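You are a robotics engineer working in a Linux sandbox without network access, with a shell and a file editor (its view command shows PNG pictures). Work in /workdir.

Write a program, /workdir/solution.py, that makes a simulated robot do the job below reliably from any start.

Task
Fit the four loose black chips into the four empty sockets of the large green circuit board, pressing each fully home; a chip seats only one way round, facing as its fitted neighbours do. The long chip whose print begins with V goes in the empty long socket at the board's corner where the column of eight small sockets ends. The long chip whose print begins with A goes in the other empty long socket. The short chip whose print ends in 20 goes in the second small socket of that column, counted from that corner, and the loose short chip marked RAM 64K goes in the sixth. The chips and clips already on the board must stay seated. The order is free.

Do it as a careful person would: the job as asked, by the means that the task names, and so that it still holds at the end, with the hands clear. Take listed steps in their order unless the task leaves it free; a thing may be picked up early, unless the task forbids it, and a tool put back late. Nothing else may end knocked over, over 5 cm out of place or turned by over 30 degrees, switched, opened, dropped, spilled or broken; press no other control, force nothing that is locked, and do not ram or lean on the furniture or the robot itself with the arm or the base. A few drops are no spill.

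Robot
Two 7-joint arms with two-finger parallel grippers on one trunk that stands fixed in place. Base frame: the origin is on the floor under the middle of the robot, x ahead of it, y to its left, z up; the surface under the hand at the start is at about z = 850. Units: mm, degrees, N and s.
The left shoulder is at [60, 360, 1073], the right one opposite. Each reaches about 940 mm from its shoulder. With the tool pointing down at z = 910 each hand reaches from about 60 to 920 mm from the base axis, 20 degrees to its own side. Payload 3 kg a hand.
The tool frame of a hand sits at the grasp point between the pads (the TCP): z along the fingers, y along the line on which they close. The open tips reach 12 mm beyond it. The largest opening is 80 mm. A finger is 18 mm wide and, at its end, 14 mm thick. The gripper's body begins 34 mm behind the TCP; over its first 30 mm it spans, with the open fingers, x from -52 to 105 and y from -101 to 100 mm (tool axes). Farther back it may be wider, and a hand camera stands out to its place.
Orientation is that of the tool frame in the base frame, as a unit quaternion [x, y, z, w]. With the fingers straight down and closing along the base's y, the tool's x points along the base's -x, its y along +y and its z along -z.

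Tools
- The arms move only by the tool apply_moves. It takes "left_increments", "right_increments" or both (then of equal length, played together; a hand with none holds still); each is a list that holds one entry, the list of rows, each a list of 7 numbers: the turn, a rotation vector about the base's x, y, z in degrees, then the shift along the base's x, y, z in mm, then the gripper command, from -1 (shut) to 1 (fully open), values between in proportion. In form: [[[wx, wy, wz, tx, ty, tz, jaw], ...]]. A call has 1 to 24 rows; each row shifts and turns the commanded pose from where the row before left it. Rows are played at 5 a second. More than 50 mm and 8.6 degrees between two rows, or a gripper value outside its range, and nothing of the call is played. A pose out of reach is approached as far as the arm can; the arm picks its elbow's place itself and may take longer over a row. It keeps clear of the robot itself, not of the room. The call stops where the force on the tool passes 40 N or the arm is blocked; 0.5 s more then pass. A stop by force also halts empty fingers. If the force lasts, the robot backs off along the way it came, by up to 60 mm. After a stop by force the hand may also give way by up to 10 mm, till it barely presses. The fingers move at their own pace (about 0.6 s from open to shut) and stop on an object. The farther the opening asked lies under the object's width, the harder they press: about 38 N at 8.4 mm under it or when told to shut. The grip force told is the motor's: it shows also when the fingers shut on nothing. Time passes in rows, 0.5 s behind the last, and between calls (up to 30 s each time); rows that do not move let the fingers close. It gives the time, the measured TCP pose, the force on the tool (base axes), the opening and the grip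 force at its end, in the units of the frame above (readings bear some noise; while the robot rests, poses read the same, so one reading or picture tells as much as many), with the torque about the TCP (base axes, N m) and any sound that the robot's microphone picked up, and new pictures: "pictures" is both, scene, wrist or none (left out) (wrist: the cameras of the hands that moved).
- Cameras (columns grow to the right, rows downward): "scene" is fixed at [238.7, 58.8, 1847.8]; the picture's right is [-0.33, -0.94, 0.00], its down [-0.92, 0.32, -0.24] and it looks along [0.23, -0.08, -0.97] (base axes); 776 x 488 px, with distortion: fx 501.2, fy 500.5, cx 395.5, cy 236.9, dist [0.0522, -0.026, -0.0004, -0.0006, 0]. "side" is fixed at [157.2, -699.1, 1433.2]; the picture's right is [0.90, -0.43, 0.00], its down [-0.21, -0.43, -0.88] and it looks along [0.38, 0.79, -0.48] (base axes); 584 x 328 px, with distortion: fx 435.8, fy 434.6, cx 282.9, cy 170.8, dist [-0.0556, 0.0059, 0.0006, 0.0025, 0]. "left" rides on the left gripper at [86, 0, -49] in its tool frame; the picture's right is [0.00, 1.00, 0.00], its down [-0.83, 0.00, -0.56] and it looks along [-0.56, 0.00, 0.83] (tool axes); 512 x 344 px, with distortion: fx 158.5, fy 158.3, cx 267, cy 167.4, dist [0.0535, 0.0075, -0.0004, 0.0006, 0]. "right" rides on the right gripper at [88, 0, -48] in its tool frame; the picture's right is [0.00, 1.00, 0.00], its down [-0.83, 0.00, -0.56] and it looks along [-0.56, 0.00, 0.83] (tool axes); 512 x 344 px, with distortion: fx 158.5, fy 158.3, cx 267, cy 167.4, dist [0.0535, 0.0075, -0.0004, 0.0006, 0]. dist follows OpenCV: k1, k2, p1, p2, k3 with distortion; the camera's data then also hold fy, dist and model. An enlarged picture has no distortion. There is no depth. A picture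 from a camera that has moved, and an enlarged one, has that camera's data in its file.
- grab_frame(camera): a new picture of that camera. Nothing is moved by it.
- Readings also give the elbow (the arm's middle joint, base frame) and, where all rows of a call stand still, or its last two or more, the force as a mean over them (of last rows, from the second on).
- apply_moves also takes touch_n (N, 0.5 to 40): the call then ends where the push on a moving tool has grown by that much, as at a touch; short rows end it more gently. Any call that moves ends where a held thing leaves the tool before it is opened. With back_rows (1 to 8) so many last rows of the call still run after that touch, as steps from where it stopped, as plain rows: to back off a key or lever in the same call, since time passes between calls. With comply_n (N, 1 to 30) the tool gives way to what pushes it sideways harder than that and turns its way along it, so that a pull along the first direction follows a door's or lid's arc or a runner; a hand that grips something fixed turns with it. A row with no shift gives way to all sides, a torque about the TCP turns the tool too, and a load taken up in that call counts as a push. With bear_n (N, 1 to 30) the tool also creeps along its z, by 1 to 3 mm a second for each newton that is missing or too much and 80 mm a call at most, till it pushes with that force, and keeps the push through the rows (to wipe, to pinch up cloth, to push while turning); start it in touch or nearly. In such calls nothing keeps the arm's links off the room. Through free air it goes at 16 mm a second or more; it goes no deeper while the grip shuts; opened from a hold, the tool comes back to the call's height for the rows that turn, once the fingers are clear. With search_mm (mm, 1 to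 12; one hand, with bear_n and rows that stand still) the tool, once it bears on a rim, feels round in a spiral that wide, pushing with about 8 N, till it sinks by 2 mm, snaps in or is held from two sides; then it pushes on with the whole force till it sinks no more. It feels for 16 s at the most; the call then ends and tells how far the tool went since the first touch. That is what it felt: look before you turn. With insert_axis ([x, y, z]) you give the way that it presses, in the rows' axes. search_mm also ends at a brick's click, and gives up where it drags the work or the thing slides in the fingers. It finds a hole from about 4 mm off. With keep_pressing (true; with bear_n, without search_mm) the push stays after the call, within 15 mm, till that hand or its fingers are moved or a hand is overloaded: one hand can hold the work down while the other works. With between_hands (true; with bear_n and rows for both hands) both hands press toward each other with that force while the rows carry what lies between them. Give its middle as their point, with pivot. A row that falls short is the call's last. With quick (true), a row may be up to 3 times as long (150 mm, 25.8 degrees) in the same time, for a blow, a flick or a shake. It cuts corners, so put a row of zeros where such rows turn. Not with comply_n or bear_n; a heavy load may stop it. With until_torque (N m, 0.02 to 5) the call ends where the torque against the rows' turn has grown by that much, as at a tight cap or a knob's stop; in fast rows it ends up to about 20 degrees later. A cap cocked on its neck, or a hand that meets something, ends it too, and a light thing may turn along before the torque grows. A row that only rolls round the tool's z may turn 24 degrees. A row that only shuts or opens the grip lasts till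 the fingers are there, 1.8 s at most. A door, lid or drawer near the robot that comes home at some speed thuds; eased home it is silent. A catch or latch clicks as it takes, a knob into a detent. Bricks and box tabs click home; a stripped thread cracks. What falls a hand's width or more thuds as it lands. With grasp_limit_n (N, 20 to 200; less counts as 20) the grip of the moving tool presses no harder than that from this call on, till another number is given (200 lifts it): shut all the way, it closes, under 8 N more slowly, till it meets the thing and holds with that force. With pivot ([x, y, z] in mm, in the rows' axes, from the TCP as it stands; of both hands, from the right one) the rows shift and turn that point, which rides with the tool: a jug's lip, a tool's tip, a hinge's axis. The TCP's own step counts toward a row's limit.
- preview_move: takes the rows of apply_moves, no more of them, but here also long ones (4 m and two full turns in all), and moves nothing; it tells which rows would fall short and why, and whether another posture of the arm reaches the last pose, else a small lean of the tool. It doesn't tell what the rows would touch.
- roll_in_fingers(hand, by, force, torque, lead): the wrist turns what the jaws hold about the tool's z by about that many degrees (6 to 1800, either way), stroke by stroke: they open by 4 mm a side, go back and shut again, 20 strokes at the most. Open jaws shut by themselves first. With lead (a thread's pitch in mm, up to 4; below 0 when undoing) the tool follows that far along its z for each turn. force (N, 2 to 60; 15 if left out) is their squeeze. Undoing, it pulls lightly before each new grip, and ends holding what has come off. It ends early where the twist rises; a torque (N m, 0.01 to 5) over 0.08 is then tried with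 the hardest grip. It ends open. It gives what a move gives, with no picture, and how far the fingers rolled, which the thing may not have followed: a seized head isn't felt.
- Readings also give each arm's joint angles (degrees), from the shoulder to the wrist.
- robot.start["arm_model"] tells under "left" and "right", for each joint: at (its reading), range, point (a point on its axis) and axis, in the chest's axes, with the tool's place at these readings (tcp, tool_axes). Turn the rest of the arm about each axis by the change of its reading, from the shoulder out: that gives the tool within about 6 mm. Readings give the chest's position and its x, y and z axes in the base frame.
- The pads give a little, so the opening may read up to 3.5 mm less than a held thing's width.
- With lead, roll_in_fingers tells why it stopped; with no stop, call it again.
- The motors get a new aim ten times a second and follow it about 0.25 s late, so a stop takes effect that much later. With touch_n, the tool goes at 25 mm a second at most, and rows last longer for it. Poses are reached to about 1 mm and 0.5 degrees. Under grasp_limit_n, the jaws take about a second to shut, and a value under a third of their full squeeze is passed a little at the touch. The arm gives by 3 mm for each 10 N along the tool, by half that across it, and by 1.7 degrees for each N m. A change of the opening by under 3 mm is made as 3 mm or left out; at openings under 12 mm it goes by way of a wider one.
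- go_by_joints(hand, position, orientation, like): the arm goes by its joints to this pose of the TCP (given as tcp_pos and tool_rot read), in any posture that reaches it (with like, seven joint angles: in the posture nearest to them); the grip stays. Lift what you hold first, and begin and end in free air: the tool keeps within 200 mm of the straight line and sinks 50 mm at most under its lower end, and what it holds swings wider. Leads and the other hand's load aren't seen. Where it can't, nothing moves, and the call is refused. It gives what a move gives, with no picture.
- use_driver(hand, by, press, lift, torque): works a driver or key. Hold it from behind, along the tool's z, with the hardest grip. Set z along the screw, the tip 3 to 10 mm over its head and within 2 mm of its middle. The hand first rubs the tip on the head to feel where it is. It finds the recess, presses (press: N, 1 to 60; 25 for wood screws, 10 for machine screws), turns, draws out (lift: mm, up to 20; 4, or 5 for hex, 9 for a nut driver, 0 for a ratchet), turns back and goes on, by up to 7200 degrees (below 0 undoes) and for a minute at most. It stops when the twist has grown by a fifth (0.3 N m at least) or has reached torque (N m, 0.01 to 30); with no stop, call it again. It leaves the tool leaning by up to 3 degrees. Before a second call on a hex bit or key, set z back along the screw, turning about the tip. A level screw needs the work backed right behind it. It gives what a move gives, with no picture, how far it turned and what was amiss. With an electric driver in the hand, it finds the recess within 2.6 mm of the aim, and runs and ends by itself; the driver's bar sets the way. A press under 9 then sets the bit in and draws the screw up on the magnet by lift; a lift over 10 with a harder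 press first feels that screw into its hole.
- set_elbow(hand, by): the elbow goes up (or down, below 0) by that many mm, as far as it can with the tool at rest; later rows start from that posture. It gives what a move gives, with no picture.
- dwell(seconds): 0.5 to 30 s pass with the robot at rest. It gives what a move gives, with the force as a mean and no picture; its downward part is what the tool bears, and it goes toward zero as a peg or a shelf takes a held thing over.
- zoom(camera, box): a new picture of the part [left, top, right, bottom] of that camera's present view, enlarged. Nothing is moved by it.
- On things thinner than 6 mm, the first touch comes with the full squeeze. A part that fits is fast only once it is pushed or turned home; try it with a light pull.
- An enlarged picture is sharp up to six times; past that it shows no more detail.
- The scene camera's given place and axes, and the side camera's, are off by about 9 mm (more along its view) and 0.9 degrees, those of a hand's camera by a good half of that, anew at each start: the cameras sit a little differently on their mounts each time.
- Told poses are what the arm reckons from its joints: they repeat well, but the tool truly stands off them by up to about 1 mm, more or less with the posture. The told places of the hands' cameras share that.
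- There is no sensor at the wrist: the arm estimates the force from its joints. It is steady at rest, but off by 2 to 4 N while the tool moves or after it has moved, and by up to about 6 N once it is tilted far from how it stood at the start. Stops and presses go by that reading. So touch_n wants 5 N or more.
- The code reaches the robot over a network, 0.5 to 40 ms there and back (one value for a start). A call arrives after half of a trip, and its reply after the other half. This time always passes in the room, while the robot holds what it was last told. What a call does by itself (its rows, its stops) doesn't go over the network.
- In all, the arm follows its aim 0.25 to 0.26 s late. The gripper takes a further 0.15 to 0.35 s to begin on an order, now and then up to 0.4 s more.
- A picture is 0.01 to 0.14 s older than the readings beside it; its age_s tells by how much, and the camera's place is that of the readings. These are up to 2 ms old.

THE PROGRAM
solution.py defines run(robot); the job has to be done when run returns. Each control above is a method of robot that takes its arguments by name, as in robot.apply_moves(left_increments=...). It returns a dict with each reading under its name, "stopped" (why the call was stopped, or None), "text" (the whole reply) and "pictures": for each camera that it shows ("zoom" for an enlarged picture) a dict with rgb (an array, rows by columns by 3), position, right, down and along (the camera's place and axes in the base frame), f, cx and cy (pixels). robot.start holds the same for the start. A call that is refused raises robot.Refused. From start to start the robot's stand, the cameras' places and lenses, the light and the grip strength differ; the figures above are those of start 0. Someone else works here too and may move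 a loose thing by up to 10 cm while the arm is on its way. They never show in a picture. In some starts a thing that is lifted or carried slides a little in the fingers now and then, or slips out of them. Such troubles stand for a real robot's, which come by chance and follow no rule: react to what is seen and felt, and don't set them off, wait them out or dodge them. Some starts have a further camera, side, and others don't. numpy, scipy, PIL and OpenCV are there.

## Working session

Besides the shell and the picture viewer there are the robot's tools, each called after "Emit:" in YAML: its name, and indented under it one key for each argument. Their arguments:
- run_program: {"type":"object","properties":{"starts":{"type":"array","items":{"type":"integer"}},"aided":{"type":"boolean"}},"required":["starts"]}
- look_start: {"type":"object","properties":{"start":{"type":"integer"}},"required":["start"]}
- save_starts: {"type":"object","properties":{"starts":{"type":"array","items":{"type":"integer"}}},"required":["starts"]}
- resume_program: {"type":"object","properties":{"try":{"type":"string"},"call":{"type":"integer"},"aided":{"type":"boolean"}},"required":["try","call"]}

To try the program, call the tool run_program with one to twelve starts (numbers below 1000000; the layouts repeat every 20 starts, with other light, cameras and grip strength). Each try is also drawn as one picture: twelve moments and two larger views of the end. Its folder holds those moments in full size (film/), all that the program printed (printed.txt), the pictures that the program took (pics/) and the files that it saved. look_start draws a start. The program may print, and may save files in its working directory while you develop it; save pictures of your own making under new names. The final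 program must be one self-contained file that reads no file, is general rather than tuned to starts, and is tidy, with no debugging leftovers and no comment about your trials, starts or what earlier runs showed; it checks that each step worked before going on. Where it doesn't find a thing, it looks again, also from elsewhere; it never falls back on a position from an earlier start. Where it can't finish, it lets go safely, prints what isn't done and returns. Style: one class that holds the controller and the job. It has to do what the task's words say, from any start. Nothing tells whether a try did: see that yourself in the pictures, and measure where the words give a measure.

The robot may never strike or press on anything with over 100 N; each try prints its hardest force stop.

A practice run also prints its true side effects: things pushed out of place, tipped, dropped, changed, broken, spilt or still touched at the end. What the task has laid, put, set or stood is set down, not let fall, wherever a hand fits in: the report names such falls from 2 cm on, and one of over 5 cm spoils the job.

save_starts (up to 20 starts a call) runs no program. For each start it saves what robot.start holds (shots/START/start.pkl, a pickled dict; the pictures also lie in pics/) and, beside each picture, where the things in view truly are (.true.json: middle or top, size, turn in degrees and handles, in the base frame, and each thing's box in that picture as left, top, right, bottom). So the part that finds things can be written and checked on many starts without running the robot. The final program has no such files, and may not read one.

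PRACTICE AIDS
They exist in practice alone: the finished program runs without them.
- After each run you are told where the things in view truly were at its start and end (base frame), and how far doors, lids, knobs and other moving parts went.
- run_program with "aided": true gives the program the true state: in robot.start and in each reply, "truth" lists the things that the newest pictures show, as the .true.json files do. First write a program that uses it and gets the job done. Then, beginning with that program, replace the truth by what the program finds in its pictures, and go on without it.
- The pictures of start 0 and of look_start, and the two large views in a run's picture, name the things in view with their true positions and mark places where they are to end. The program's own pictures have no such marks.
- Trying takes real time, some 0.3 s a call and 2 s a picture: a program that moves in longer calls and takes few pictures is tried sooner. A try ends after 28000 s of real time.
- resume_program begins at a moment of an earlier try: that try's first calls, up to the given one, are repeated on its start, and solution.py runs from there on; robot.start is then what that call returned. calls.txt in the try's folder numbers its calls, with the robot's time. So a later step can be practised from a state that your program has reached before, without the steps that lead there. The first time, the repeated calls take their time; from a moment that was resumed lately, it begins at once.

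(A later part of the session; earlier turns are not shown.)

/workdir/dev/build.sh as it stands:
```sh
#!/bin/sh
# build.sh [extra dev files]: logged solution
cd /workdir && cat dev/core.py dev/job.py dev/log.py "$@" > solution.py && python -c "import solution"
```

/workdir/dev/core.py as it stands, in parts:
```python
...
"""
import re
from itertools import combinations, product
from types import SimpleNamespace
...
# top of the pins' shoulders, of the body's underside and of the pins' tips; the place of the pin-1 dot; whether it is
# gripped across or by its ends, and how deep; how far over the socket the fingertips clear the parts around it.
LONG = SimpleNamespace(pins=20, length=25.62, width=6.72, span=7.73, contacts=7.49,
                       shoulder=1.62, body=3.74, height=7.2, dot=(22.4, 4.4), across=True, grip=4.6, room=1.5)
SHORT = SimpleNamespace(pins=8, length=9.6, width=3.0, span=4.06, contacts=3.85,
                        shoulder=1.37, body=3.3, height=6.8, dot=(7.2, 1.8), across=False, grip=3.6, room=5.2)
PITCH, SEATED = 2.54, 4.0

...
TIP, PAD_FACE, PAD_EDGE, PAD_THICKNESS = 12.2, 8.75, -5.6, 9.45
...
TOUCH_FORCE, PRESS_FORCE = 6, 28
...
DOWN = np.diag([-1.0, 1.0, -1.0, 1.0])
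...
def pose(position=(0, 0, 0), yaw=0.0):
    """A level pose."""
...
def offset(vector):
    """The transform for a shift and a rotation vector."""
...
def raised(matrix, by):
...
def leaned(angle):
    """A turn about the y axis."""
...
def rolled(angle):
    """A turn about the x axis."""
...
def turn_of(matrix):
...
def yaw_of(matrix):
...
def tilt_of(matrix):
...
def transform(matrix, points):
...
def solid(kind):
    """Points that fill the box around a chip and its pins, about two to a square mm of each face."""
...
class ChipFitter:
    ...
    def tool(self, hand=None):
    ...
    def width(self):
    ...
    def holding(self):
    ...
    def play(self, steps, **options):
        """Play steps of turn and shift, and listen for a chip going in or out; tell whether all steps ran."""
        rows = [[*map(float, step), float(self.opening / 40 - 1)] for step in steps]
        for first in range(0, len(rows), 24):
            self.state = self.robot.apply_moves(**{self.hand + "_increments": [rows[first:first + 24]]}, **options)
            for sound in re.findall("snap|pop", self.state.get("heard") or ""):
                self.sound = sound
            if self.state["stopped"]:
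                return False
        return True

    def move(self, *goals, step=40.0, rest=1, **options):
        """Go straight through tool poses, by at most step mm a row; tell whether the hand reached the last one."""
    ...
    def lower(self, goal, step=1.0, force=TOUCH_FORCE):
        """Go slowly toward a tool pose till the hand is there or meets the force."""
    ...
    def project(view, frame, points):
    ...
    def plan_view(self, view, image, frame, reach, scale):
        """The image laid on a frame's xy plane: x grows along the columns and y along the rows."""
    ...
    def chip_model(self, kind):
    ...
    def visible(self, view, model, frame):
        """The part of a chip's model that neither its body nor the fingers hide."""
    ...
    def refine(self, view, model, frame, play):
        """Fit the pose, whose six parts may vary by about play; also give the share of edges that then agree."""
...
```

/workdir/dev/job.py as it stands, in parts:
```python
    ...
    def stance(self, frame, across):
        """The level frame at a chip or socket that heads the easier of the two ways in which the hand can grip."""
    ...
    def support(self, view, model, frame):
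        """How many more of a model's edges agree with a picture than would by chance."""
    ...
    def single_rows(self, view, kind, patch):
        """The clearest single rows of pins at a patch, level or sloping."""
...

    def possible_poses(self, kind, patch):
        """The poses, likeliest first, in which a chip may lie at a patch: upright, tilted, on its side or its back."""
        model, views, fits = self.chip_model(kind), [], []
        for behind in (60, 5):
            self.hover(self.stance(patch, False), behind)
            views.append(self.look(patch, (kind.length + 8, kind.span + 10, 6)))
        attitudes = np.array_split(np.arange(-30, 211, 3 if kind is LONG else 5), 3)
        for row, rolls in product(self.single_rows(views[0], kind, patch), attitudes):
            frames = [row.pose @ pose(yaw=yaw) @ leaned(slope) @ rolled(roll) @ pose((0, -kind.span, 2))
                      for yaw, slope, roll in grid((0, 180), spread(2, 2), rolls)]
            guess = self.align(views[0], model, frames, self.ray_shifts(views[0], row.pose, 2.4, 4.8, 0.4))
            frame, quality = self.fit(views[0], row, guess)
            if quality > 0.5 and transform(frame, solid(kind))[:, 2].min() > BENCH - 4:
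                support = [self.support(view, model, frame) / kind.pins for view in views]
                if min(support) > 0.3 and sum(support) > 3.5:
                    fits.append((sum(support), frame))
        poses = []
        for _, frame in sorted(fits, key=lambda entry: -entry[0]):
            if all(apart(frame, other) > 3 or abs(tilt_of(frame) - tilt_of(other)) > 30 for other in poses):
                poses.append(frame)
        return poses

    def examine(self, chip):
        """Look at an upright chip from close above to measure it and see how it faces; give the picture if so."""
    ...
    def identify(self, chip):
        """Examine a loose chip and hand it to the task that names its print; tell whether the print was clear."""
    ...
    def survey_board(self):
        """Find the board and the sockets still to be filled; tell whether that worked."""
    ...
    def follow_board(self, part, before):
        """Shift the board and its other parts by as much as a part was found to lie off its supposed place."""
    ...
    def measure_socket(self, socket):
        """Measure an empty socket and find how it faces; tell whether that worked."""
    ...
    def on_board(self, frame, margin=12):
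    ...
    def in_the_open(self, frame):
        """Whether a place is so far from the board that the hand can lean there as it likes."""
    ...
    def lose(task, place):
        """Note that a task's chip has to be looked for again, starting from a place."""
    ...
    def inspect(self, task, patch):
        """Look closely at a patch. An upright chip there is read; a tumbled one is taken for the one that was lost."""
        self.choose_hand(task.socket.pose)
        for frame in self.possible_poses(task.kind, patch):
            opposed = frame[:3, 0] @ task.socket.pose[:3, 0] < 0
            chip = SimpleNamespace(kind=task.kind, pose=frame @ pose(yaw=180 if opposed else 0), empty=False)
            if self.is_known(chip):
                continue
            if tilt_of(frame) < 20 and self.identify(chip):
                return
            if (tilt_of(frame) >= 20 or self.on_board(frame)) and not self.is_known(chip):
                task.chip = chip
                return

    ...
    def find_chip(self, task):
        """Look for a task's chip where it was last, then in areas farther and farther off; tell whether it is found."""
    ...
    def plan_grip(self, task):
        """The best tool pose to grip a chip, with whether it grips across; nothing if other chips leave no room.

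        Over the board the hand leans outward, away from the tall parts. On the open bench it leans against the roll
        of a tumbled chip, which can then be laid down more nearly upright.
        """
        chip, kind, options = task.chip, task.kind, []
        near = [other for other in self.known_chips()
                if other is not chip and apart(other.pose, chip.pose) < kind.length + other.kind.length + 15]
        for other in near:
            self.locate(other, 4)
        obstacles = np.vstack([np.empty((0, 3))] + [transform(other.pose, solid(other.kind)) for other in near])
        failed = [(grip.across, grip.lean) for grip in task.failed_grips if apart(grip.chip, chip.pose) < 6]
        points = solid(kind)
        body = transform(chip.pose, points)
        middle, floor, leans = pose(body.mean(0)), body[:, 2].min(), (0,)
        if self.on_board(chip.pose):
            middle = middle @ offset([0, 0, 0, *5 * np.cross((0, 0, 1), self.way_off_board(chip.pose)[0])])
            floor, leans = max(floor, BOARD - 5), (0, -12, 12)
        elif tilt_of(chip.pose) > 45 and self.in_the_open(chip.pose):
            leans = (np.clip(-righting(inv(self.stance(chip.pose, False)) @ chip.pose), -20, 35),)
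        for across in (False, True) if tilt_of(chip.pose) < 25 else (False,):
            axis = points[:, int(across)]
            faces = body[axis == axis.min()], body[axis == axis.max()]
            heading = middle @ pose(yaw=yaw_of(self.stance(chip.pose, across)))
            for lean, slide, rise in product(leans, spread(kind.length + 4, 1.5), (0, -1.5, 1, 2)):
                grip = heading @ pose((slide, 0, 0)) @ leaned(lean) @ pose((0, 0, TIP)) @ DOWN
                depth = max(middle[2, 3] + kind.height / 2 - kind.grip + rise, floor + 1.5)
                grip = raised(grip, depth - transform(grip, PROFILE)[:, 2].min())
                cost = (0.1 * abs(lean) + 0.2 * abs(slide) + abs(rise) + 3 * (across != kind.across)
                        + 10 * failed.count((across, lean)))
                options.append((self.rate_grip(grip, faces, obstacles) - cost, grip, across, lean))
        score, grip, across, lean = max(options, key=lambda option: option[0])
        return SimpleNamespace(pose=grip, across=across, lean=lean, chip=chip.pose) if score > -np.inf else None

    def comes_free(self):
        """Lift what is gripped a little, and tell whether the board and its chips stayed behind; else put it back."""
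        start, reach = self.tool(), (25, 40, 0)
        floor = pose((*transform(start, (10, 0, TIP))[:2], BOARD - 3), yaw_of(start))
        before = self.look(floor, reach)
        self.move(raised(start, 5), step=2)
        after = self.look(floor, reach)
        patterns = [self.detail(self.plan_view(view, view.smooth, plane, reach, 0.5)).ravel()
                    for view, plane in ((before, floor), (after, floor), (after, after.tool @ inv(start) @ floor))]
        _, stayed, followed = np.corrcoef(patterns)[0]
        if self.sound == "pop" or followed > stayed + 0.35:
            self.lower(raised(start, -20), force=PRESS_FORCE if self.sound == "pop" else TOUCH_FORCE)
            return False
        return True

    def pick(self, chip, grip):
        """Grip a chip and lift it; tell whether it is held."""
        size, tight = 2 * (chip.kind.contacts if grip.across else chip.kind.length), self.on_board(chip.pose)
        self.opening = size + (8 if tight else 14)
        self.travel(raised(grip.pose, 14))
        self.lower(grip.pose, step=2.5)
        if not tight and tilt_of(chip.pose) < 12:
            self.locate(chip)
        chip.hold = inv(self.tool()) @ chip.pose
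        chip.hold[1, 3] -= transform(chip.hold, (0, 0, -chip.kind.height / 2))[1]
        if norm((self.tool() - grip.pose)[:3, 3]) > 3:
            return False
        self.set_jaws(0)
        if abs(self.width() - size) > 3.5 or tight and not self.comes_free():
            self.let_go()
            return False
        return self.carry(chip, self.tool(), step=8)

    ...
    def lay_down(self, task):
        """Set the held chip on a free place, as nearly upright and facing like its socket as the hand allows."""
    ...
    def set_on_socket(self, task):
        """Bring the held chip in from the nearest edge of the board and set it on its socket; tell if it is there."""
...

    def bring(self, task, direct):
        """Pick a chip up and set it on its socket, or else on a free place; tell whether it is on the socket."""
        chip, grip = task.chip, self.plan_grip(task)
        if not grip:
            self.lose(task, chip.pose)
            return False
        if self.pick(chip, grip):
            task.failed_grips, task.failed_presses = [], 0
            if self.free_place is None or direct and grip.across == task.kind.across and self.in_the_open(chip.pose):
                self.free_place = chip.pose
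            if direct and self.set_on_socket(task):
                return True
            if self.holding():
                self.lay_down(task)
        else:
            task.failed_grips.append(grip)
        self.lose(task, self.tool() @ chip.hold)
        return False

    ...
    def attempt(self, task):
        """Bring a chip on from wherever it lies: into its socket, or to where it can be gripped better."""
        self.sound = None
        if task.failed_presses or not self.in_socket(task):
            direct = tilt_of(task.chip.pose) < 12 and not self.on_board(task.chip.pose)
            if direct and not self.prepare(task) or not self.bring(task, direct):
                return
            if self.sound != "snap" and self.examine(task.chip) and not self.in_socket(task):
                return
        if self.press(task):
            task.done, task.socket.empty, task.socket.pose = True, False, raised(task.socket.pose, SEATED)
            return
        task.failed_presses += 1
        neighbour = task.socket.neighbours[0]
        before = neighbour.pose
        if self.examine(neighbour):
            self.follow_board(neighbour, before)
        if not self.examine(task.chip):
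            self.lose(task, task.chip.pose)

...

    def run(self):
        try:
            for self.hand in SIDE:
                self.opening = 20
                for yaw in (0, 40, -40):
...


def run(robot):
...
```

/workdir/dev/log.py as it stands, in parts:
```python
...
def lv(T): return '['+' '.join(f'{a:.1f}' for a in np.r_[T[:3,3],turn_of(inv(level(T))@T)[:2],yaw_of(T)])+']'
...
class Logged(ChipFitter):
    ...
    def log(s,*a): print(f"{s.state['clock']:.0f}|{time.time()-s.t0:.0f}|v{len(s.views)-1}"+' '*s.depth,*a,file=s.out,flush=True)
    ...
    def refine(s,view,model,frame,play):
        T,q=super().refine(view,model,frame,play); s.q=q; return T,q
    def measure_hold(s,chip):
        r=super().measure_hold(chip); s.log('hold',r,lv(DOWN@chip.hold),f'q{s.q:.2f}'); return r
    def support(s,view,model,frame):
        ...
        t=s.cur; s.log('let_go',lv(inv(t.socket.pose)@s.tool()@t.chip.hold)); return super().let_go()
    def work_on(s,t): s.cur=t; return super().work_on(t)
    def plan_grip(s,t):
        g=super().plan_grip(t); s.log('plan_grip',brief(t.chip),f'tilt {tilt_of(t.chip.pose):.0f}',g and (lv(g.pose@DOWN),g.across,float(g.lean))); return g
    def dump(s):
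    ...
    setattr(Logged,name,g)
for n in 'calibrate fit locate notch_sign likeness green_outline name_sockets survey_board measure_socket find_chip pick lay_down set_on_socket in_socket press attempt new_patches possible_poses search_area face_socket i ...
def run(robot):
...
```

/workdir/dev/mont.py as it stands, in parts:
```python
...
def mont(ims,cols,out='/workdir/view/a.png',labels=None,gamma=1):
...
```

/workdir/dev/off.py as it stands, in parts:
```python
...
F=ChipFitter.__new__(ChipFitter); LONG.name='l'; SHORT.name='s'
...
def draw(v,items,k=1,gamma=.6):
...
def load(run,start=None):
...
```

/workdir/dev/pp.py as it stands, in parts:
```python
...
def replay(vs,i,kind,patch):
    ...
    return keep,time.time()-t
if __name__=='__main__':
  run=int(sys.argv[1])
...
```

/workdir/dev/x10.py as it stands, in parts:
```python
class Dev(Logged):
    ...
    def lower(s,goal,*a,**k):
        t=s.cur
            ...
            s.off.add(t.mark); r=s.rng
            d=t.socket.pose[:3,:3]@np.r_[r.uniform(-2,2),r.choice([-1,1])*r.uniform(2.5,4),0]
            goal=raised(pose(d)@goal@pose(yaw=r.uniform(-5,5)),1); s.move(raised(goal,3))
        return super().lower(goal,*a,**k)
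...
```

View /workdir/view/a.png

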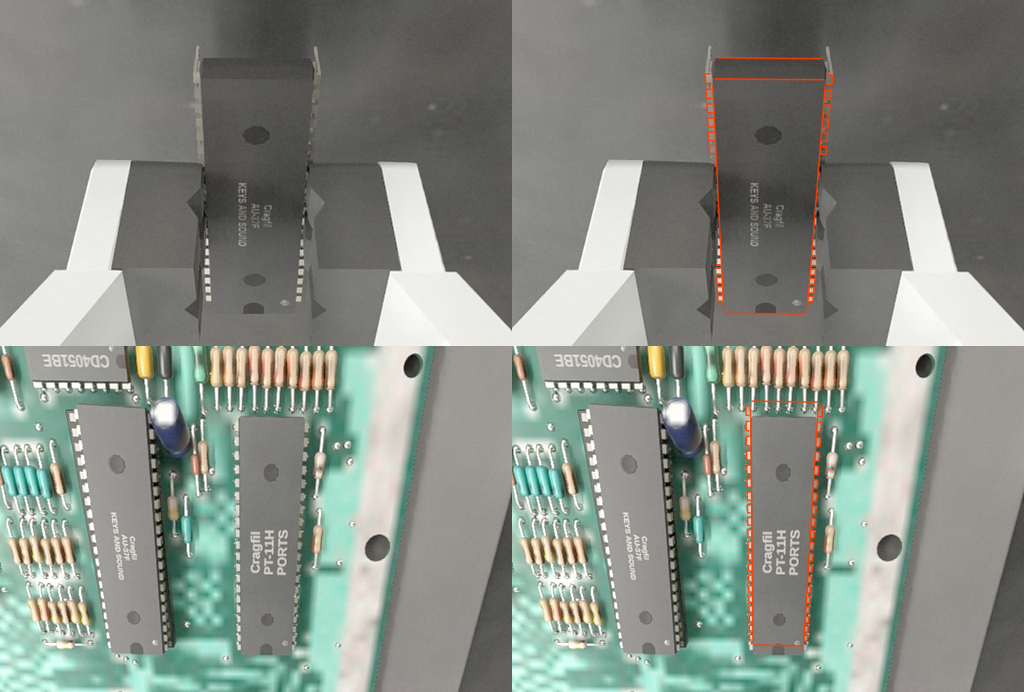

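```bash
cd /workdir; awk '/DROP A/{c++} c>=1' runs/020_start11/log.txt | grep -v "play\| fit " | head -40 | cut -c1-170; echo; awk '/DROP 20/{c++} c>=1' runs/020_start10/log.txt | grep -v "play\| fit \|likeness\|notch" | head -30 | cut -c1-170; grep possible_poses runs/020_start10/log.txt | cut -c1-170
```

```text
703|1430|v115   >> DROP A True [5.0 46.8 17.4 -0.1 -0.0 0.3]
707|1434|v115  set_on_socket A = False
707|1434|v115 attempt A = None
711|1455|v116   new_patches [686.5 -109.6 862.0 0.0 0.0 0.0],view,L = [622.8 3.6 862.0 0.0 0.0 -87.6],[582.5 -187.9 862.0 0.0 0.0 -88.3]
722|1503|v118   possible_poses L,[582.5 -187.9 862.0 0.0 0.0 -88.3] = 
755|1540|v120    support [621.9 -192.7 861.8 -9.5 0.4 89.7] 54 q0.63
755|1540|v120    support [621.9 -192.7 861.8 -9.5 0.4 89.7] 78 q0.83
755|1547|v120    support [621.8 -192.7 862.0 -10.7 0.7 89.7] 81 q0.74
755|1547|v120    support [621.8 -192.7 862.0 -10.7 0.7 89.7] 78 q0.83
755|1553|v120    support [621.7 -192.7 862.2 -10.5 1.8 89.0] 81 q0.74
755|1553|v120    support [621.7 -192.7 862.2 -10.5 1.8 89.0] 76 q0.82
755|1560|v120    support [621.9 -192.7 860.8 0.3 -0.3 90.2] 61 q0.68
755|1560|v120    support [621.9 -192.7 860.8 0.3 -0.3 90.2] 101 q0.96
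755|1566|v120    support [621.9 -192.7 861.4 -6.3 0.3 89.7] 47 q0.60
755|1566|v120    support [621.9 -192.7 861.4 -6.3 0.3 89.7] 101 q0.96
755|1575|v120   possible_poses L,[608.5 -189.4 856.0 0.0 0.0 90.4] = [621.9 -192.7 860.8 0.3 -0.3 90.2]
755|1575|v120  search_area A,[686.5 -109.6 862.0 0.0 0.0 0.0] = None
787|1613|v121   new_patches [529.0 -165.0 856.0 0.0 0.0 0.0],view,L = 
787|1613|v121  search_area A,[529.0 -165.0 856.0 0.0 0.0 0.0] = None
793|1627|v122   new_patches [629.0 -330.0 856.0 0.0 0.0 0.0],view,L = 
793|1627|v122  search_area A,[629.0 -330.0 856.0 0.0 0.0 0.0] = None
803|1649|v123   new_patches [429.0 0.0 856.0 0.0 0.0 0.0],view,L = 
803|1649|v123  search_area A,[429.0 0.0 856.0 0.0 0.0 0.0] = None
814|1672|v124   new_patches [729.0 -165.0 856.0 0.0 0.0 0.0],view,L = 
814|1672|v124  search_area A,[729.0 -165.0 856.0 0.0 0.0 0.0] = None
826|1697|v125   new_patches [629.0 0.0 856.0 0.0 0.0 0.0],view,L = 
826|1697|v125  search_area A,[629.0 0.0 856.0 0.0 0.0 0.0] = None
835|1718|v126   new_patches [429.0 -330.0 856.0 0.0 0.0 0.0],view,L = 
835|1718|v126  search_area A,[429.0 -330.0 856.0 0.0 0.0 0.0] = None
842|1735|v127   new_patches [329.0 -165.0 856.0 0.0 0.0 0.0],view,L = 
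842|1735|v127  search_area A,[329.0 -165.0 856.0 0.0 0.0 0.0] = None
852|1755|v128   new_patches [529.0 165.0 856.0 0.0 0.0 0.0],view,L = 
852|1755|v128  search_area A,[529.0 165.0 856.0 0.0 0.0 0.0] = None
858|1778|v129   new_patches [729.0 165.0 856.0 0.0 0.0 0.0],view,L = 
858|1778|v129  search_area A,[729.0 165.0 856.0 0.0 0.0 0.0] = None
867|1797|v130   new_patches [329.0 165.0 856.0 0.0 0.0 0.0],view,L = 
867|1797|v130  search_area A,[329.0 165.0 856.0 0.0 0.0 0.0] = None
876|1816|v131   new_patches [229.0 -330.0 856.0 0.0 0.0 0.0],view,L = 
876|1816|v131  search_area A,[229.0 -330.0 856.0 0.0 0.0 0.0] = None
886|1836|v132   new_patches [229.0 0.0 856.0 0.0 0.0 0.0],view,L = 

274|522|v45   >> DROP 20 True [30.1 2.9 17.1 0.0 -0.4 18.8]
278|526|v45  set_on_socket 20 = False
278|526|v45 attempt 20 = None
285|552|v46   new_patches [652.3 -101.8 862.0 0.0 0.0 0.0],view,S = [613.8 72.7 862.0 0.0 0.0 -81.4]
300|596|v48   possible_poses S,[613.8 72.7 862.0 0.0 0.0 -81.4] = 
328|650|v50   possible_poses S,[614.2 66.2 856.0 0.0 0.0 108.9] = 
328|650|v50  search_area 20,[652.3 -101.8 862.0 0.0 0.0 0.0] = None
353|686|v51   new_patches [580.2 0.0 856.0 0.0 0.0 0.0],view,S = 
353|686|v51  search_area 20,[580.2 0.0 856.0 0.0 0.0 0.0] = None
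365|709|v53    locate S[791.6 12.3 856.0 0.0 0.0 2.0],6 = None
366|712|v54    locate S[791.6 12.3 856.0 0.0 0.0 2.0],6 = None
366|712|v54   identify S[791.6 12.3 856.0 0.0 0.0 2.0] = False
366|712|v54   new_patches [680.2 165.0 856.0 0.0 0.0 0.0],view,S = 
366|712|v54  search_area 20,[680.2 165.0 856.0 0.0 0.0 0.0] = None
370|726|v55   new_patches [380.2 0.0 856.0 0.0 0.0 0.0],view,S = 
370|726|v55  search_area 20,[380.2 0.0 856.0 0.0 0.0 0.0] = None
376|747|v56   new_patches [480.2 165.0 856.0 0.0 0.0 0.0],view,S = 
376|747|v56  search_area 20,[480.2 165.0 856.0 0.0 0.0 0.0] = None
387|770|v57   new_patches [680.2 -165.0 856.0 0.0 0.0 0.0],view,S = 
387|770|v57  search_area 20,[680.2 -165.0 856.0 0.0 0.0 0.0] = None
394|792|v58   new_patches [480.2 -165.0 856.0 0.0 0.0 0.0],view,S = 
394|792|v58  search_area 20,[480.2 -165.0 856.0 0.0 0.0 0.0] = None
404|816|v59   new_patches [580.2 330.0 856.0 0.0 0.0 0.0],view,S = 
404|816|v59  search_area 20,[580.2 330.0 856.0 0.0 0.0 0.0] = None
411|833|v60   new_patches [380.2 330.0 856.0 0.0 0.0 0.0],view,S = 
411|833|v60  search_area 20,[380.2 330.0 856.0 0.0 0.0 0.0] = None
426|858|v62    locate S[639.4 -466.8 856.0 0.0 0.0 60.0],6 = None
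428|862|v63    locate S[639.4 -466.8 856.0 0.0 0.0 60.0],6 = None
428|862|v63   identify S[639.4 -466.8 856.0 0.0 0.0 60.0] = False
433|868|v64    locate S[661.3 -489.3 856.0 0.0 0.0 28.0],6 = None
92|234|v23   possible_poses L,[516.6 -2.6 862.0 0.0 0.0 -88.2] = [514.0 1.8 851.8 177.1 0.0 -89.7],[514.3 1.7 856.9 1.2 2.1 89.0]
158|353|v28   possible_poses L,[374.9 -2.0 856.0 0.0 0.0 82.6] = [379.4 0.4 850.4 178.6 -0.0 -100.4],[379.4 0.4 854.0 -1.0 0.3 79.4],[378.7 -4.7 849.9 -178.2 0.0 -100.4]
300|596|v48   possible_poses S,[613.8 72.7 862.0 0.0 0.0 -81.4] = 
328|650|v50   possible_poses S,[614.2 66.2 856.0 0.0 0.0 108.9] = 
523|1075|v81   possible_poses S,[665.3 59.1 862.0 0.0 0.0 -76.4] = [666.0 58.9 863.5 2.9 -0.2 107.1]
692|1404|v114   possible_poses L,[543.0 -187.7 862.0 0.0 0.0 76.3] = [541.4 -187.3 863.8 90.8 0.0 -97.4]
775|1547|v126   possible_poses L,[400.6 -103.8 856.0 0.0 0.0 89.4] = [405.6 -100.1 858.1 89.2 -0.1 89.0]
895|1751|v138   possible_poses S,[599.7 71.8 862.0 0.0 0.0 -2.0] = [599.9 77.5 856.0 89.5 -0.3 173.1],[599.3 71.0 857.5 39.6 -1.2 -6.1]
954|1854|v142   possible_poses S,[398.6 -98.4 856.0 0.0 0.0 -89.2] = [403.2 -101.4 849.6 179.5 -0.0 -70.4],[403.0 -101.3 854.9 2.5 -1.3 -70.2]
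1137|2141|v175   possible_poses S,[619.8 36.1 862.0 0.0 0.0 86.0] = [619.9 36.8 864.7 -0.4 0.2 89.3]
```

```bash
cd /workdir; python - <<'E'
exec(open('/workdir/dev/off.py').read())
a=load(20,11); b=load(20,10)
def crop(v,x,y): 
    return (255*(F.plan_view(v,v.rgb,pose((x,y,862)),(76.6,51.4),.3)[::-1]/255.)**.6).astype(np.uint8)
mont([crop(a[116],590,-188),draw(a[117],[]),draw(a[118],[]),crop(b[46],612,72),draw(b[47],[]),draw(b[48],[]),draw(b[49],[]),draw(b[137],[]),draw(b[138],[])],3)
E
```

```text
(no output)
```

View /workdir/view/a.png

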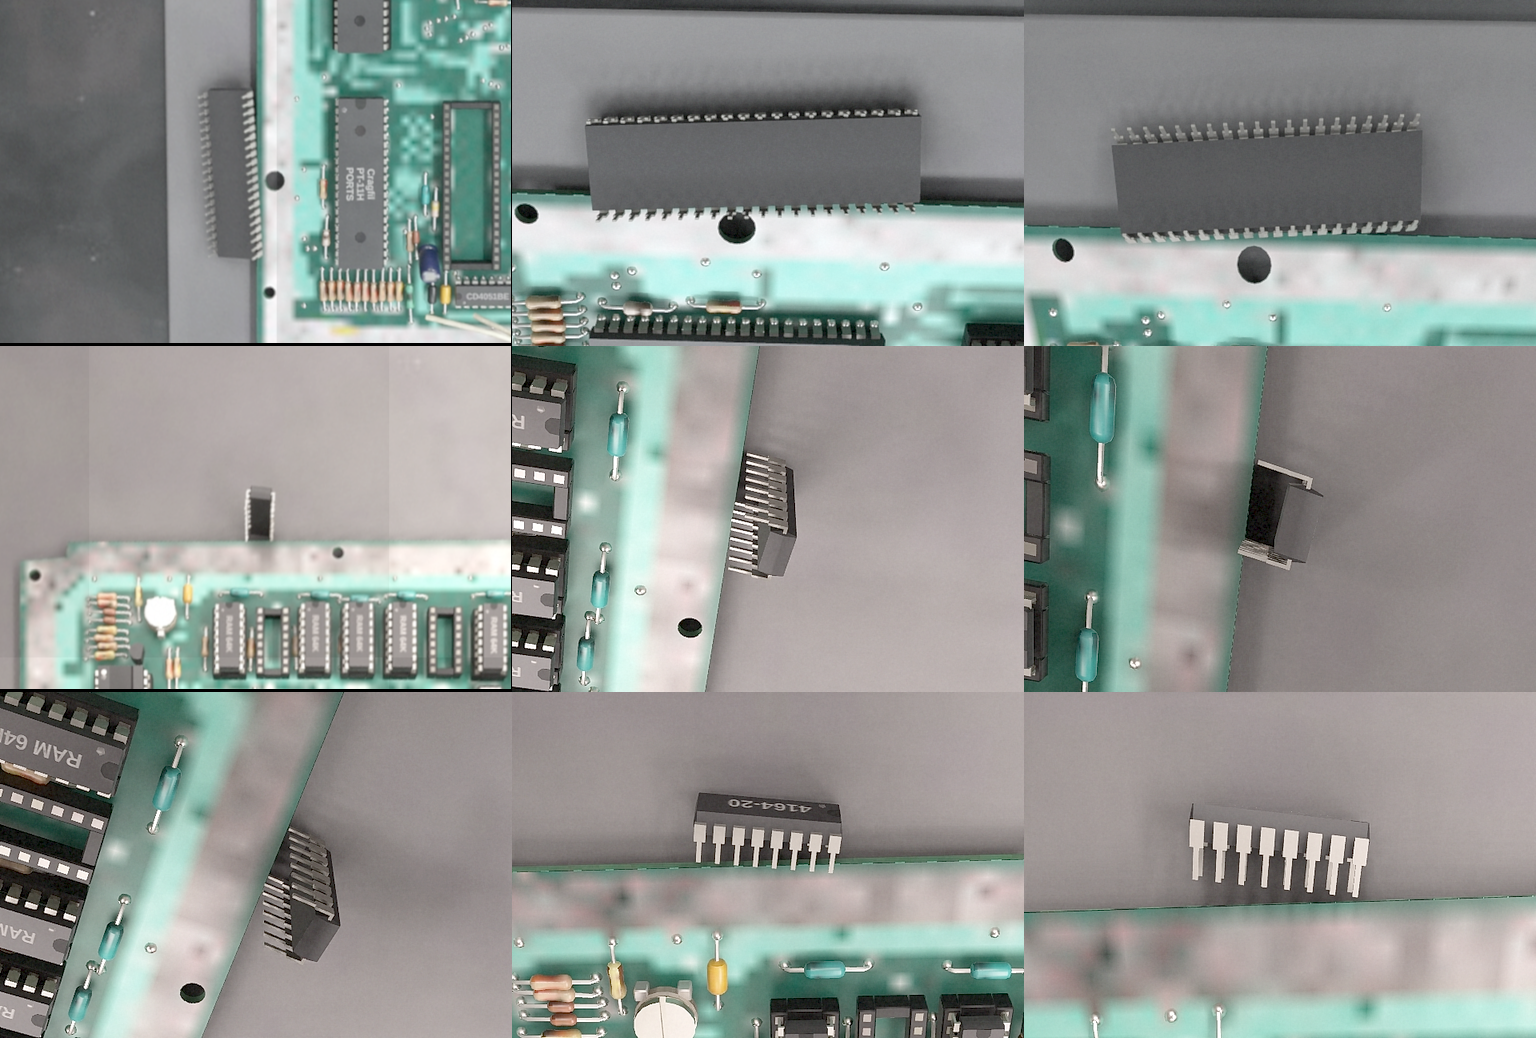

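```bash
cd /workdir
cp dev/core.py dev/core_v2.py; cp dev/job.py dev/job_v2.py
python - <<'E'
exec(open('/workdir/dev/pp.py').read().split("if __name__")[0])
vs=load(20,11); vs[117],vs[118]=vs[118],vs[117]
keep,t=replay(vs,118,LONG,pose((582.5,-187.9,862),-88.3))
for e in keep: print(e[:3],lv(e[3]),tilt_of(e[3]))
for v in vs[117:119]:
    for r in F.single_rows(v,LONG,pose((582.5,-187.9,862),-88.3)): print(lv(r.pose),r.score)
    print()
E
```

```text
(np.float64(51.999999999999986), np.float64(52.99999999999999), np.float64(-1.0000000000000064)) [ 582.56 -190.47  857.45   10.92    0.16  -86.29] 10.921932897128789
(np.float64(28.99999999999999), np.float64(42.0), np.float64(-13.00000000000001)) [ 583.43 -190.4   853.61  167.12   -0.     93.68] 167.12181457625417
[ 588.64 -190.16  862.      0.      0.    -87.32] 0.9998822
[ 588.68 -190.04  862.18    0.     -4.    -86.35] 0.9999329
[ 588.81 -190.46  861.78   -0.      4.    -84.4 ] 0.9988531
[ 588.18 -190.5   863.56   -0.      8.    -84.4 ] 0.9984196
[ 588.59 -189.61  862.27   -0.     -8.    -88.3 ] 0.9980213
[ 589.19 -189.68  862.4    -0.    -12.    -89.28] 0.9981241

[ 588.62 -188.68  862.      0.      0.    -85.37] 0.9961893
[ 589.19 -188.22  860.04    0.     -4.    -87.32] 0.99961126
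[ 588.63 -188.57  859.91   -0.      4.    -84.4 ] 0.9993769
[ 588.13 -188.87  861.73   -0.      8.    -80.49] 0.9949309
[ 586.88 -189.06  863.6    -0.     12.    -80.49] 0.9934975
[ 588.53 -188.03  860.      0.     -8.    -91.23] 0.9885578
```

```bash
cd /workdir; python - <<'E'
exec(open('/workdir/dev/pp.py').read().split("if __name__")[0])
vs=load(20,11); M=F.chip_model(LONG); a,b=vs[117],vs[118]
# underside corners by eye
pa=np.array([(586,123),(920,116),(920,201),(592,211)])-(512,0); pb=np.array([(1112,143),(1421,130),(1420,221),(1121,232)])-(1024,0)
C=np.array([(25.6,-6.72,-3.74),(-25.6,-6.72,-3.74),(-25.6,6.72,-3.74),(25.6,6.72,-3.74)])
best=None
for sy in (1,-1):
  for sx in (1,-1):
    T0=pose((583,-190,854),-86)@rolled(180)
    r=least_squares(lambda v:np.r_[(F.project(a,T0@offset(v),C*(sx,sy,1))-pa).ravel(),(F.project(b,T0@offset(v),C*(sx,sy,1))-pb).ravel()],np.zeros(6))
    T=T0@offset(r.x); print(r.cost,lv(T),tilt_of(T))
    if tilt_of(T)>90 and (best is None or r.cost<best[0]): best=(r.cost,T)
T=best[1]
for v in (a,b): print(F.refine(v,M,T,(1,1,1,2,1,1))[1],F.support(v,M,T),len(F.visible(v,M,T).edges))
mont([draw(a,[(M,T)],2),draw(b,[(M,T)],2)],1)
E
```

```text
8.877280588637987 [ 580.84 -190.28  861.17   20.66   -0.56  -86.78] 20.663796328106635
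8.877280587618788 [ 583.47 -190.2   854.17  159.34    0.14   93.22] 159.33622624461697
8.87728058779963 [ 583.47 -190.2   854.17 -159.34   -0.14  -86.78] 159.33623083630368
8.877280587536049 [ 580.84 -190.28  861.17  -20.66    0.56   93.22] 20.663776802572663
0.44545454545454544 -10.000000000000004 220
0.8964285714285715 62.857142857142854 280
```

View /workdir/view/a.png

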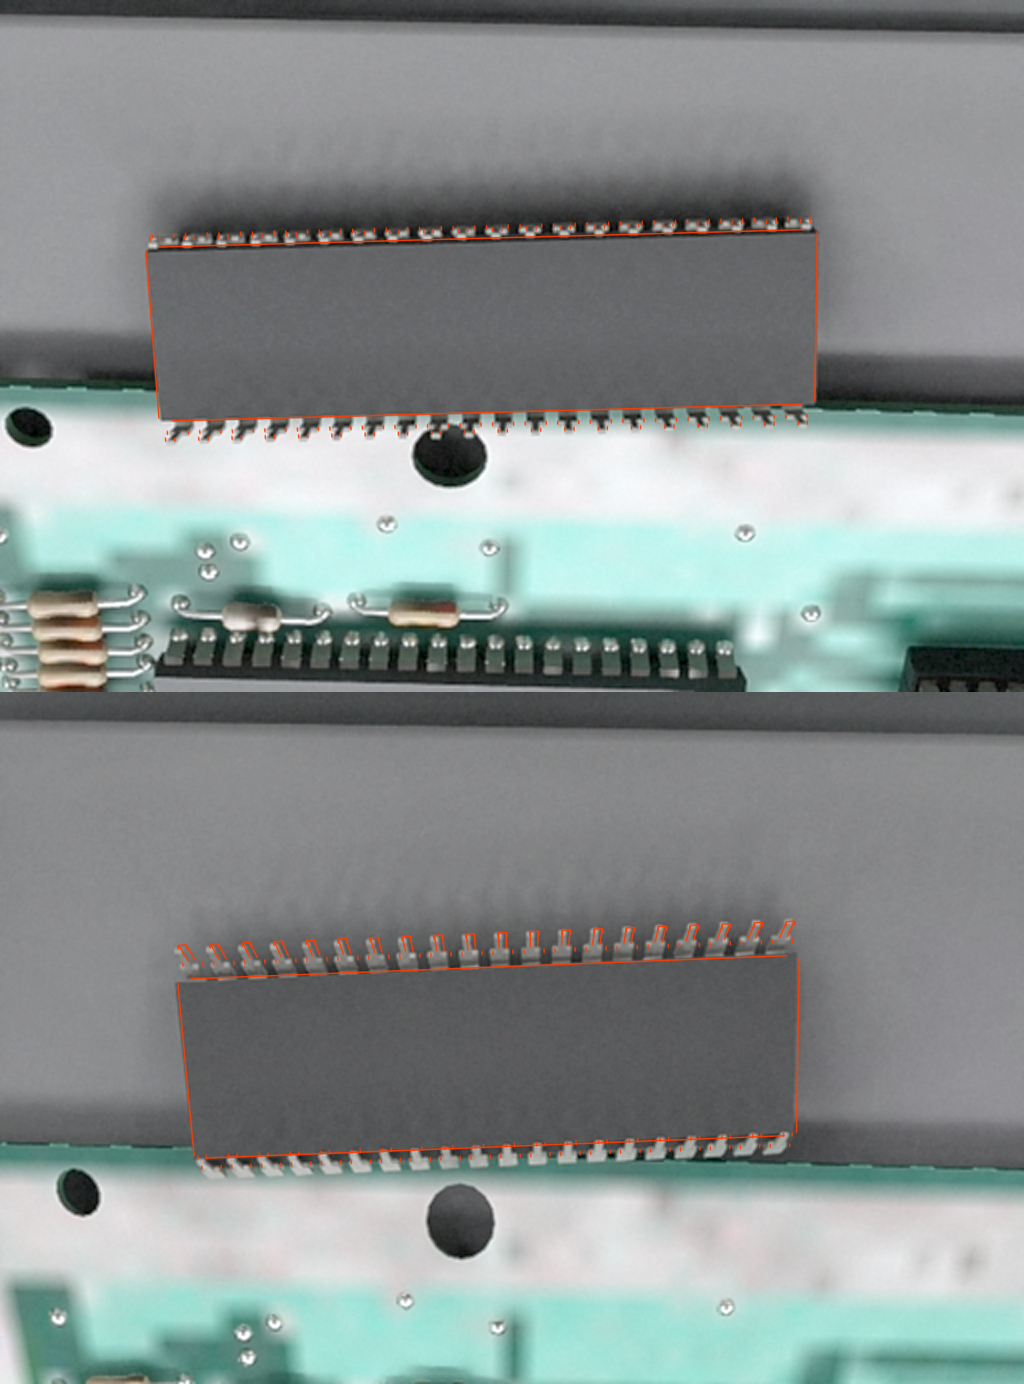

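```bash
cd /workdir; python - <<'E'
import re
c=open('dev/core.py').read(); j=open('dev/job.py').read()
def rep(s,a,b):
    assert s.count(a)==1,(s.count(a),a); return s.replace(a,b)
c=rep(c,"""# gripped across or by its ends, and how deep; how far over the socket the fingertips clear the parts around it.
LONG = SimpleNamespace(pins=20, length=25.62, width=6.72, span=7.73, contacts=7.49,
                       shoulder=1.62, body=3.74, height=7.2, dot=(22.4, 4.4), across=True, grip=4.6, room=1.5)
SHORT = SimpleNamespace(pins=8, length=9.6, width=3.0, span=4.06, contacts=3.85,
                        shoulder=1.37, body=3.3, height=6.8, dot=(7.2, 1.8), across=False, grip=3.6, room=5.2)
""","""# gripped across or by its ends, and how deep; how far over the socket the fingertips clear the parts around it; how
# far askew it may stand in the socket when it is pressed.
LONG = SimpleNamespace(pins=20, length=25.62, width=6.72, span=7.73, contacts=7.49, shoulder=1.62, body=3.74,
                       height=7.2, dot=(22.4, 4.4), across=True, grip=4.6, room=1.5, askew=4.0)
SHORT = SimpleNamespace(pins=8, length=9.6, width=3.0, span=4.06, contacts=3.85, shoulder=1.37, body=3.3,
                        height=6.8, dot=(7.2, 1.8), across=False, grip=3.6, room=5.2, askew=7.0)
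""")
c=rep(c,"import re\n","")
c=rep(c,"        self.sound = None\n","        self.snaps = 0\n")
c=rep(c,'''        """Play steps of turn and shift, and listen for a chip going in or out; tell whether all steps ran."""''','''        """Play steps of turn and shift, counting chips that snap in against those that pop out; tell if all ran."""''')
c=rep(c,'''            for sound in re.findall("snap|pop", self.state.get("heard") or ""):
                self.sound = sound
''','''            heard = self.state.get("heard") or ""
            self.snaps += heard.count("snap") - heard.count("pop")
''')
j=rep(j,"def possible_poses(self, kind, patch):","def possible_poses(self, kind, patch, standpoints):")
j=rep(j,"for behind in (60, 5):","for behind in standpoints:")
j=rep(j,"for frame in self.possible_poses(task.kind, patch):","for frame in self.possible_poses(task.kind, patch, (60, 5)) or self.possible_poses(task.kind, patch, (0, 100)):")
j=rep(j,'''        if self.sound == "pop" or followed > stayed + 0.35:
            self.lower(raised(start, -20), force=PRESS_FORCE if self.sound == "pop" else TOUCH_FORCE)''','''        if self.snaps < 0 or followed > stayed + 0.35:
            self.lower(raised(start, -20), force=PRESS_FORCE if self.snaps < 0 else TOUCH_FORCE)''')
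j=rep(j,'''        """Grip a chip and lift it; tell whether it is held."""''','''        """Grip a chip and lift it, unless the grip makes it snap into its socket; tell whether it is held."""''')
j=rep(j,"if abs(self.width() - size) > 3.5 or tight and not self.comes_free():","if abs(self.width() - size) > 3.5 or self.snaps > 0 or tight and not self.comes_free():")
j=j[:j.index("    def bring(self")]+'''    def bring(self, task, grip, direct):
        """Pick a chip up and set it on its socket, or else on a free place, where it has to be found again."""
        chip = task.chip
        if self.pick(chip, grip):
            task.failed_grips = []
            if self.free_place is None or direct and grip.across == task.kind.across and self.in_the_open(chip.pose):
                self.free_place = chip.pose
            if direct and self.set_on_socket(task):
                self.examine(chip)
                return
            if self.holding():
                self.lay_down(task)
        else:
            task.failed_grips.append(grip)
        if self.snaps <= 0 or not self.examine(chip):
            self.lose(task, self.tool() @ chip.hold)

    @staticmethod
    def in_socket(task, slack=1):
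        """Whether the chip stands in its socket the right way round, and truly enough to be eased home."""
        error = inv(raised(task.socket.pose, SEATED)) @ task.chip.pose
        return norm(error[:2, 3]) < 4 * slack and abs(error[2, 3]) < 2 and norm(turn_of(error)) < task.kind.askew * slack

    def press(self, task):
        """Press the chip home with an edge of the shut fingers, which spares its neighbours; tell if it snapped in.

        A chip that stands off the middle of its socket is first stroked lightly toward it.
        """
        self.opening = 0
        heading = yaw_of(self.stance(task.socket.pose, task.kind.across))
        miss = (task.socket.pose - task.chip.pose)[:3, 3] * (1, 1, 0)
        stroke = 4 * miss / norm(miss) if norm(miss) > 2 else np.zeros(3)
        for along in (0, 0.4, -0.4):
            middle = transform(task.chip.pose, (along * task.kind.length, 0, 0))
            edge = pose(middle - stroke / 2, heading) @ leaned(7) @ pose((-PAD_FACE, 0, TIP)) @ DOWN
            self.move(raised(edge, 25), raised(edge, 8))
            self.lower(raised(edge, -4))
            if abs(self.tool()[2, 3] - edge[2, 3]) < 2.5:
                if stroke.any():
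                    self.move(raised(self.tool(), -1.8), raised(pose(stroke) @ self.tool(), -1.8), step=1)
                self.lower(raised(self.tool(), -20), force=PRESS_FORCE)
            self.move(raised(self.tool(), 20), step=8, rest=0)
            if self.snaps > 0:
                return True
        return False

    # ---------------------------------------------------------------- the job

    def prepare(self, task):
        """Measure the socket, then make sure that the chip still lies where it did; tell whether both are there."""
        if not (self.measure_socket(task.socket) or self.survey_board() and self.measure_socket(task.socket)):
            return False
        chip = task.chip
        self.lose(task, chip.pose)
        self.identify(chip)
        return task.chip is not None

    def seat(self, task):
        """Press a chip home; if it does not go in, see where it and the board now are."""
        if self.press(task):
            task.done, task.socket.empty, task.socket.pose = True, False, raised(task.socket.pose, SEATED)
            return
        task.failed_presses += 1
        neighbour = task.socket.neighbours[0]
        before = neighbour.pose
        if self.examine(neighbour):
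            self.follow_board(neighbour, before)
        if not self.examine(task.chip):
            self.lose(task, task.chip.pose)

    def attempt(self, task):
        """Bring a chip one step on: to where it can be gripped better, onto its socket, or home."""
        self.snaps = max(self.snaps, 0) if self.in_socket(task, 2) else 0
        if self.snaps or self.in_socket(task) and task.failed_presses < 2:
            self.seat(task)
            return
        direct = tilt_of(task.chip.pose) < 12 and not self.on_board(task.chip.pose)
        if direct and not self.prepare(task):
            return
        grip, task.failed_presses = self.plan_grip(task), 0
        if grip.room:
            self.bring(task, grip, direct)
            return
        task.failed_grips.append(grip)
        if self.in_socket(task, 2):
            self.seat(task)
        else:
            self.lose(task, task.chip.pose)

    def work_on(self, task):
        """Go on with a chip till it is seated, can't be found or won't go in."""
        self.snaps = 0
        for _ in range(14):
            if task.done or len(task.failed_grips) > 4 or not (task.chip or self.find_chip(task)):
                return
            self.attempt(task)

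'''+j[j.index("    def run(self)"):]
j=rep(j,'''        """The best tool pose to grip a chip, with whether it grips across; nothing if other chips leave no room.''','''        """The best tool pose to grip a chip, with whether it grips across and whether other chips leave room for it.''')
j=rep(j,"return SimpleNamespace(pose=grip, across=across, lean=lean, chip=chip.pose) if score > -np.inf else None","return SimpleNamespace(pose=grip, across=across, lean=lean, chip=chip.pose, room=score > -np.inf)")
open('dev/core.py','w').write(c); open('dev/job.py','w').write(j)
l=open('dev/log.py').read()
l=l.replace("g and (lv","g.room and (lv").replace("s.q=q; return T,q","s.q=q; s.qs=(getattr(s,'qs',[])+[q])[-3:]; return T,q").replace("lv(DOWN@chip.hold),f'q{s.q:.2f}'","lv(DOWN@chip.hold),f'q{max(s.qs):.2f}'")
l=l.replace("    def work_on(s,t)","    def seat(s,t): s.log('SEAT',t.mark,lv(inv(raised(t.socket.pose,SEATED))@t.chip.pose)); return super().seat(t)\n    def work_on(s,t)").replace(" in_socket press"," press")
open('dev/log.py','w').write(l)
E
cat > dev/pg.py <<'E'
exec(open('/workdir/dev/off.py').read())
F.hand='left'; F.locate=lambda *a:None
col=[SimpleNamespace(kind=SHORT,pose=pose((654+12.9*i,86,864.5),90),empty=i in(1,5)) for i in range(8)]
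F.board=SimpleNamespace(pose=pose((693,-66,862)),half=np.array([102,182]),parts=col)
t=SimpleNamespace(kind=SHORT,failed_grips=[],done=False); F.tasks={'20':t}
for yaw in (0,4,11,20):
  print(yaw)
  for dy in (0,3,6):
    out=[]
    for dx in (-4.5,-3,-1.5,0,1.5,3,4.5):
        t.chip=SimpleNamespace(kind=SHORT,pose=pose((666.9+dx,86+dy,864.5),90+yaw),empty=False)
        g=F.plan_grip(t); P=solid(SHORT); body=transform(t.chip.pose,P)
        fs=[transform(inv(g.pose),body[P[:,0]==e]) for e in (P[:,0].min(),P[:,0].max())]
        out.append('%3d/%2.0f'%(g.lean,min(((abs(f[:,0])<PAD_FACE)&(f[:,2]<TIP-.7)).sum() for f in fs)/2) if g.room else '  --  ')
    print('  dy',dy,*out)
E
python dev/pg.py
```

```text
0
  dy 0   --     --     --     --     --     --     --  
  dy 3 -12/10 -12/12 -12/10 -12/ 6  12/10  12/12  12/10
  dy 6   0/ 0   0/ 0   0/ 0   0/ 0   0/ 0   0/ 0   0/ 0
4
  dy 0   --     --     --     --     --     --     --  
  dy 3 -12/12 -12/12 -12/10  12/ 9  12/11  12/11  12/10
  dy 6 -12/12 -12/10 -12/10  12/ 9  12/11  12/11  12/10
11
  dy 0 -12/ 4 -12/ 4 -12/ 4 -12/ 4   --     --     --  
  dy 3 -12/ 4 -12/ 4 -12/ 4 -12/ 4   --     --     --  
  dy 6 -12/ 4  12/ 6  12/ 8  12/11  12/10  12/ 9  12/ 8
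20
  dy 0   --     --     --     --     --     --     --  
  dy 3 -12/ 5   --     --     --     --     --     --  
  dy 6  12/ 8 -12/ 6 -12/ 4   --     --     --     --  
```

```bash
cd /workdir; sed -i 's/(0, -12, 12)$/spread(16, 8)/; s/spread(kind.length + 4, 1.5), (0, -1.5, 1, 2))/spread(kind.length + 4, 1), (0, -1.5, 1, 2))/' dev/job.py; grep -n "spread(16, 8)\|kind.length + 4, 1)" dev/job.py; time python dev/pg.py
```

```text
352:            floor, leans = max(floor, BOARD - 5), spread(16, 8)
359:            for lean, slide, rise in product(leans, spread(kind.length + 4, 1), (0, -1.5, 1, 2)):
0
  dy 0 -16/ 4 -16/ 4 -16/ 4   --    16/ 4  16/ 4  16/ 4
  dy 3 -16/10 -16/20 -16/ 8 -16/13  16/ 8  16/20  16/10
  dy 6   8/ 0   8/ 0   8/ 0   8/ 0   8/ 0   8/ 0   8/ 0
4
  dy 0 -16/ 4 -16/ 4 -16/ 4   --    16/ 4  16/ 4  16/ 4
  dy 3 -16/10 -16/10 -16/10  16/15  16/10  16/20  16/10
  dy 6   8/ 0 -16/10 -16/10  16/ 6  16/10  16/20  16/ 8
11
  dy 0 -16/ 9 -16/10 -16/10 -16/ 9 -16/ 5   --     --  
  dy 3 -16/10 -16/10 -16/10 -16/ 9 -16/ 5 -16/ 4  16/ 4
  dy 6 -16/10 -16/ 9  16/ 8  16/10  16/10  16/ 8  16/ 7
20
  dy 0 -16/ 4 -16/ 4 -16/ 4 -16/ 4   --     --     --  
  dy 3 -16/ 4 -16/ 4 -16/ 4 -16/ 4   --     --     --  
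  dy 6 -16/10 -16/10  16/10 -16/ 4   --     --     --  
real	0m14.984s
user	0m15.152s
sys	0m0.028s
```

```bash
cd /workdir
python - <<'E'
s=open('dev/x10.py').read()
s=s[:s.index("    def err")].replace("r.uniform(-2,2),r.choice([-1,1])*r.uniform(2.5,4)","r.uniform(-2.5,2.5),r.choice([-1,1])*r.uniform(2.5,4.7)").replace("r.uniform(-5,5)","r.uniform(-1.5,1.5)*t.kind.askew")
open('dev/x11.py','w').write(s)
E
sh dev/build.sh dev/x11.py; awk 'length>120{print FILENAME": "FNR}' dev/core.py dev/job.py
```

```text
dev/job.py: 294
dev/job.py: 479
```

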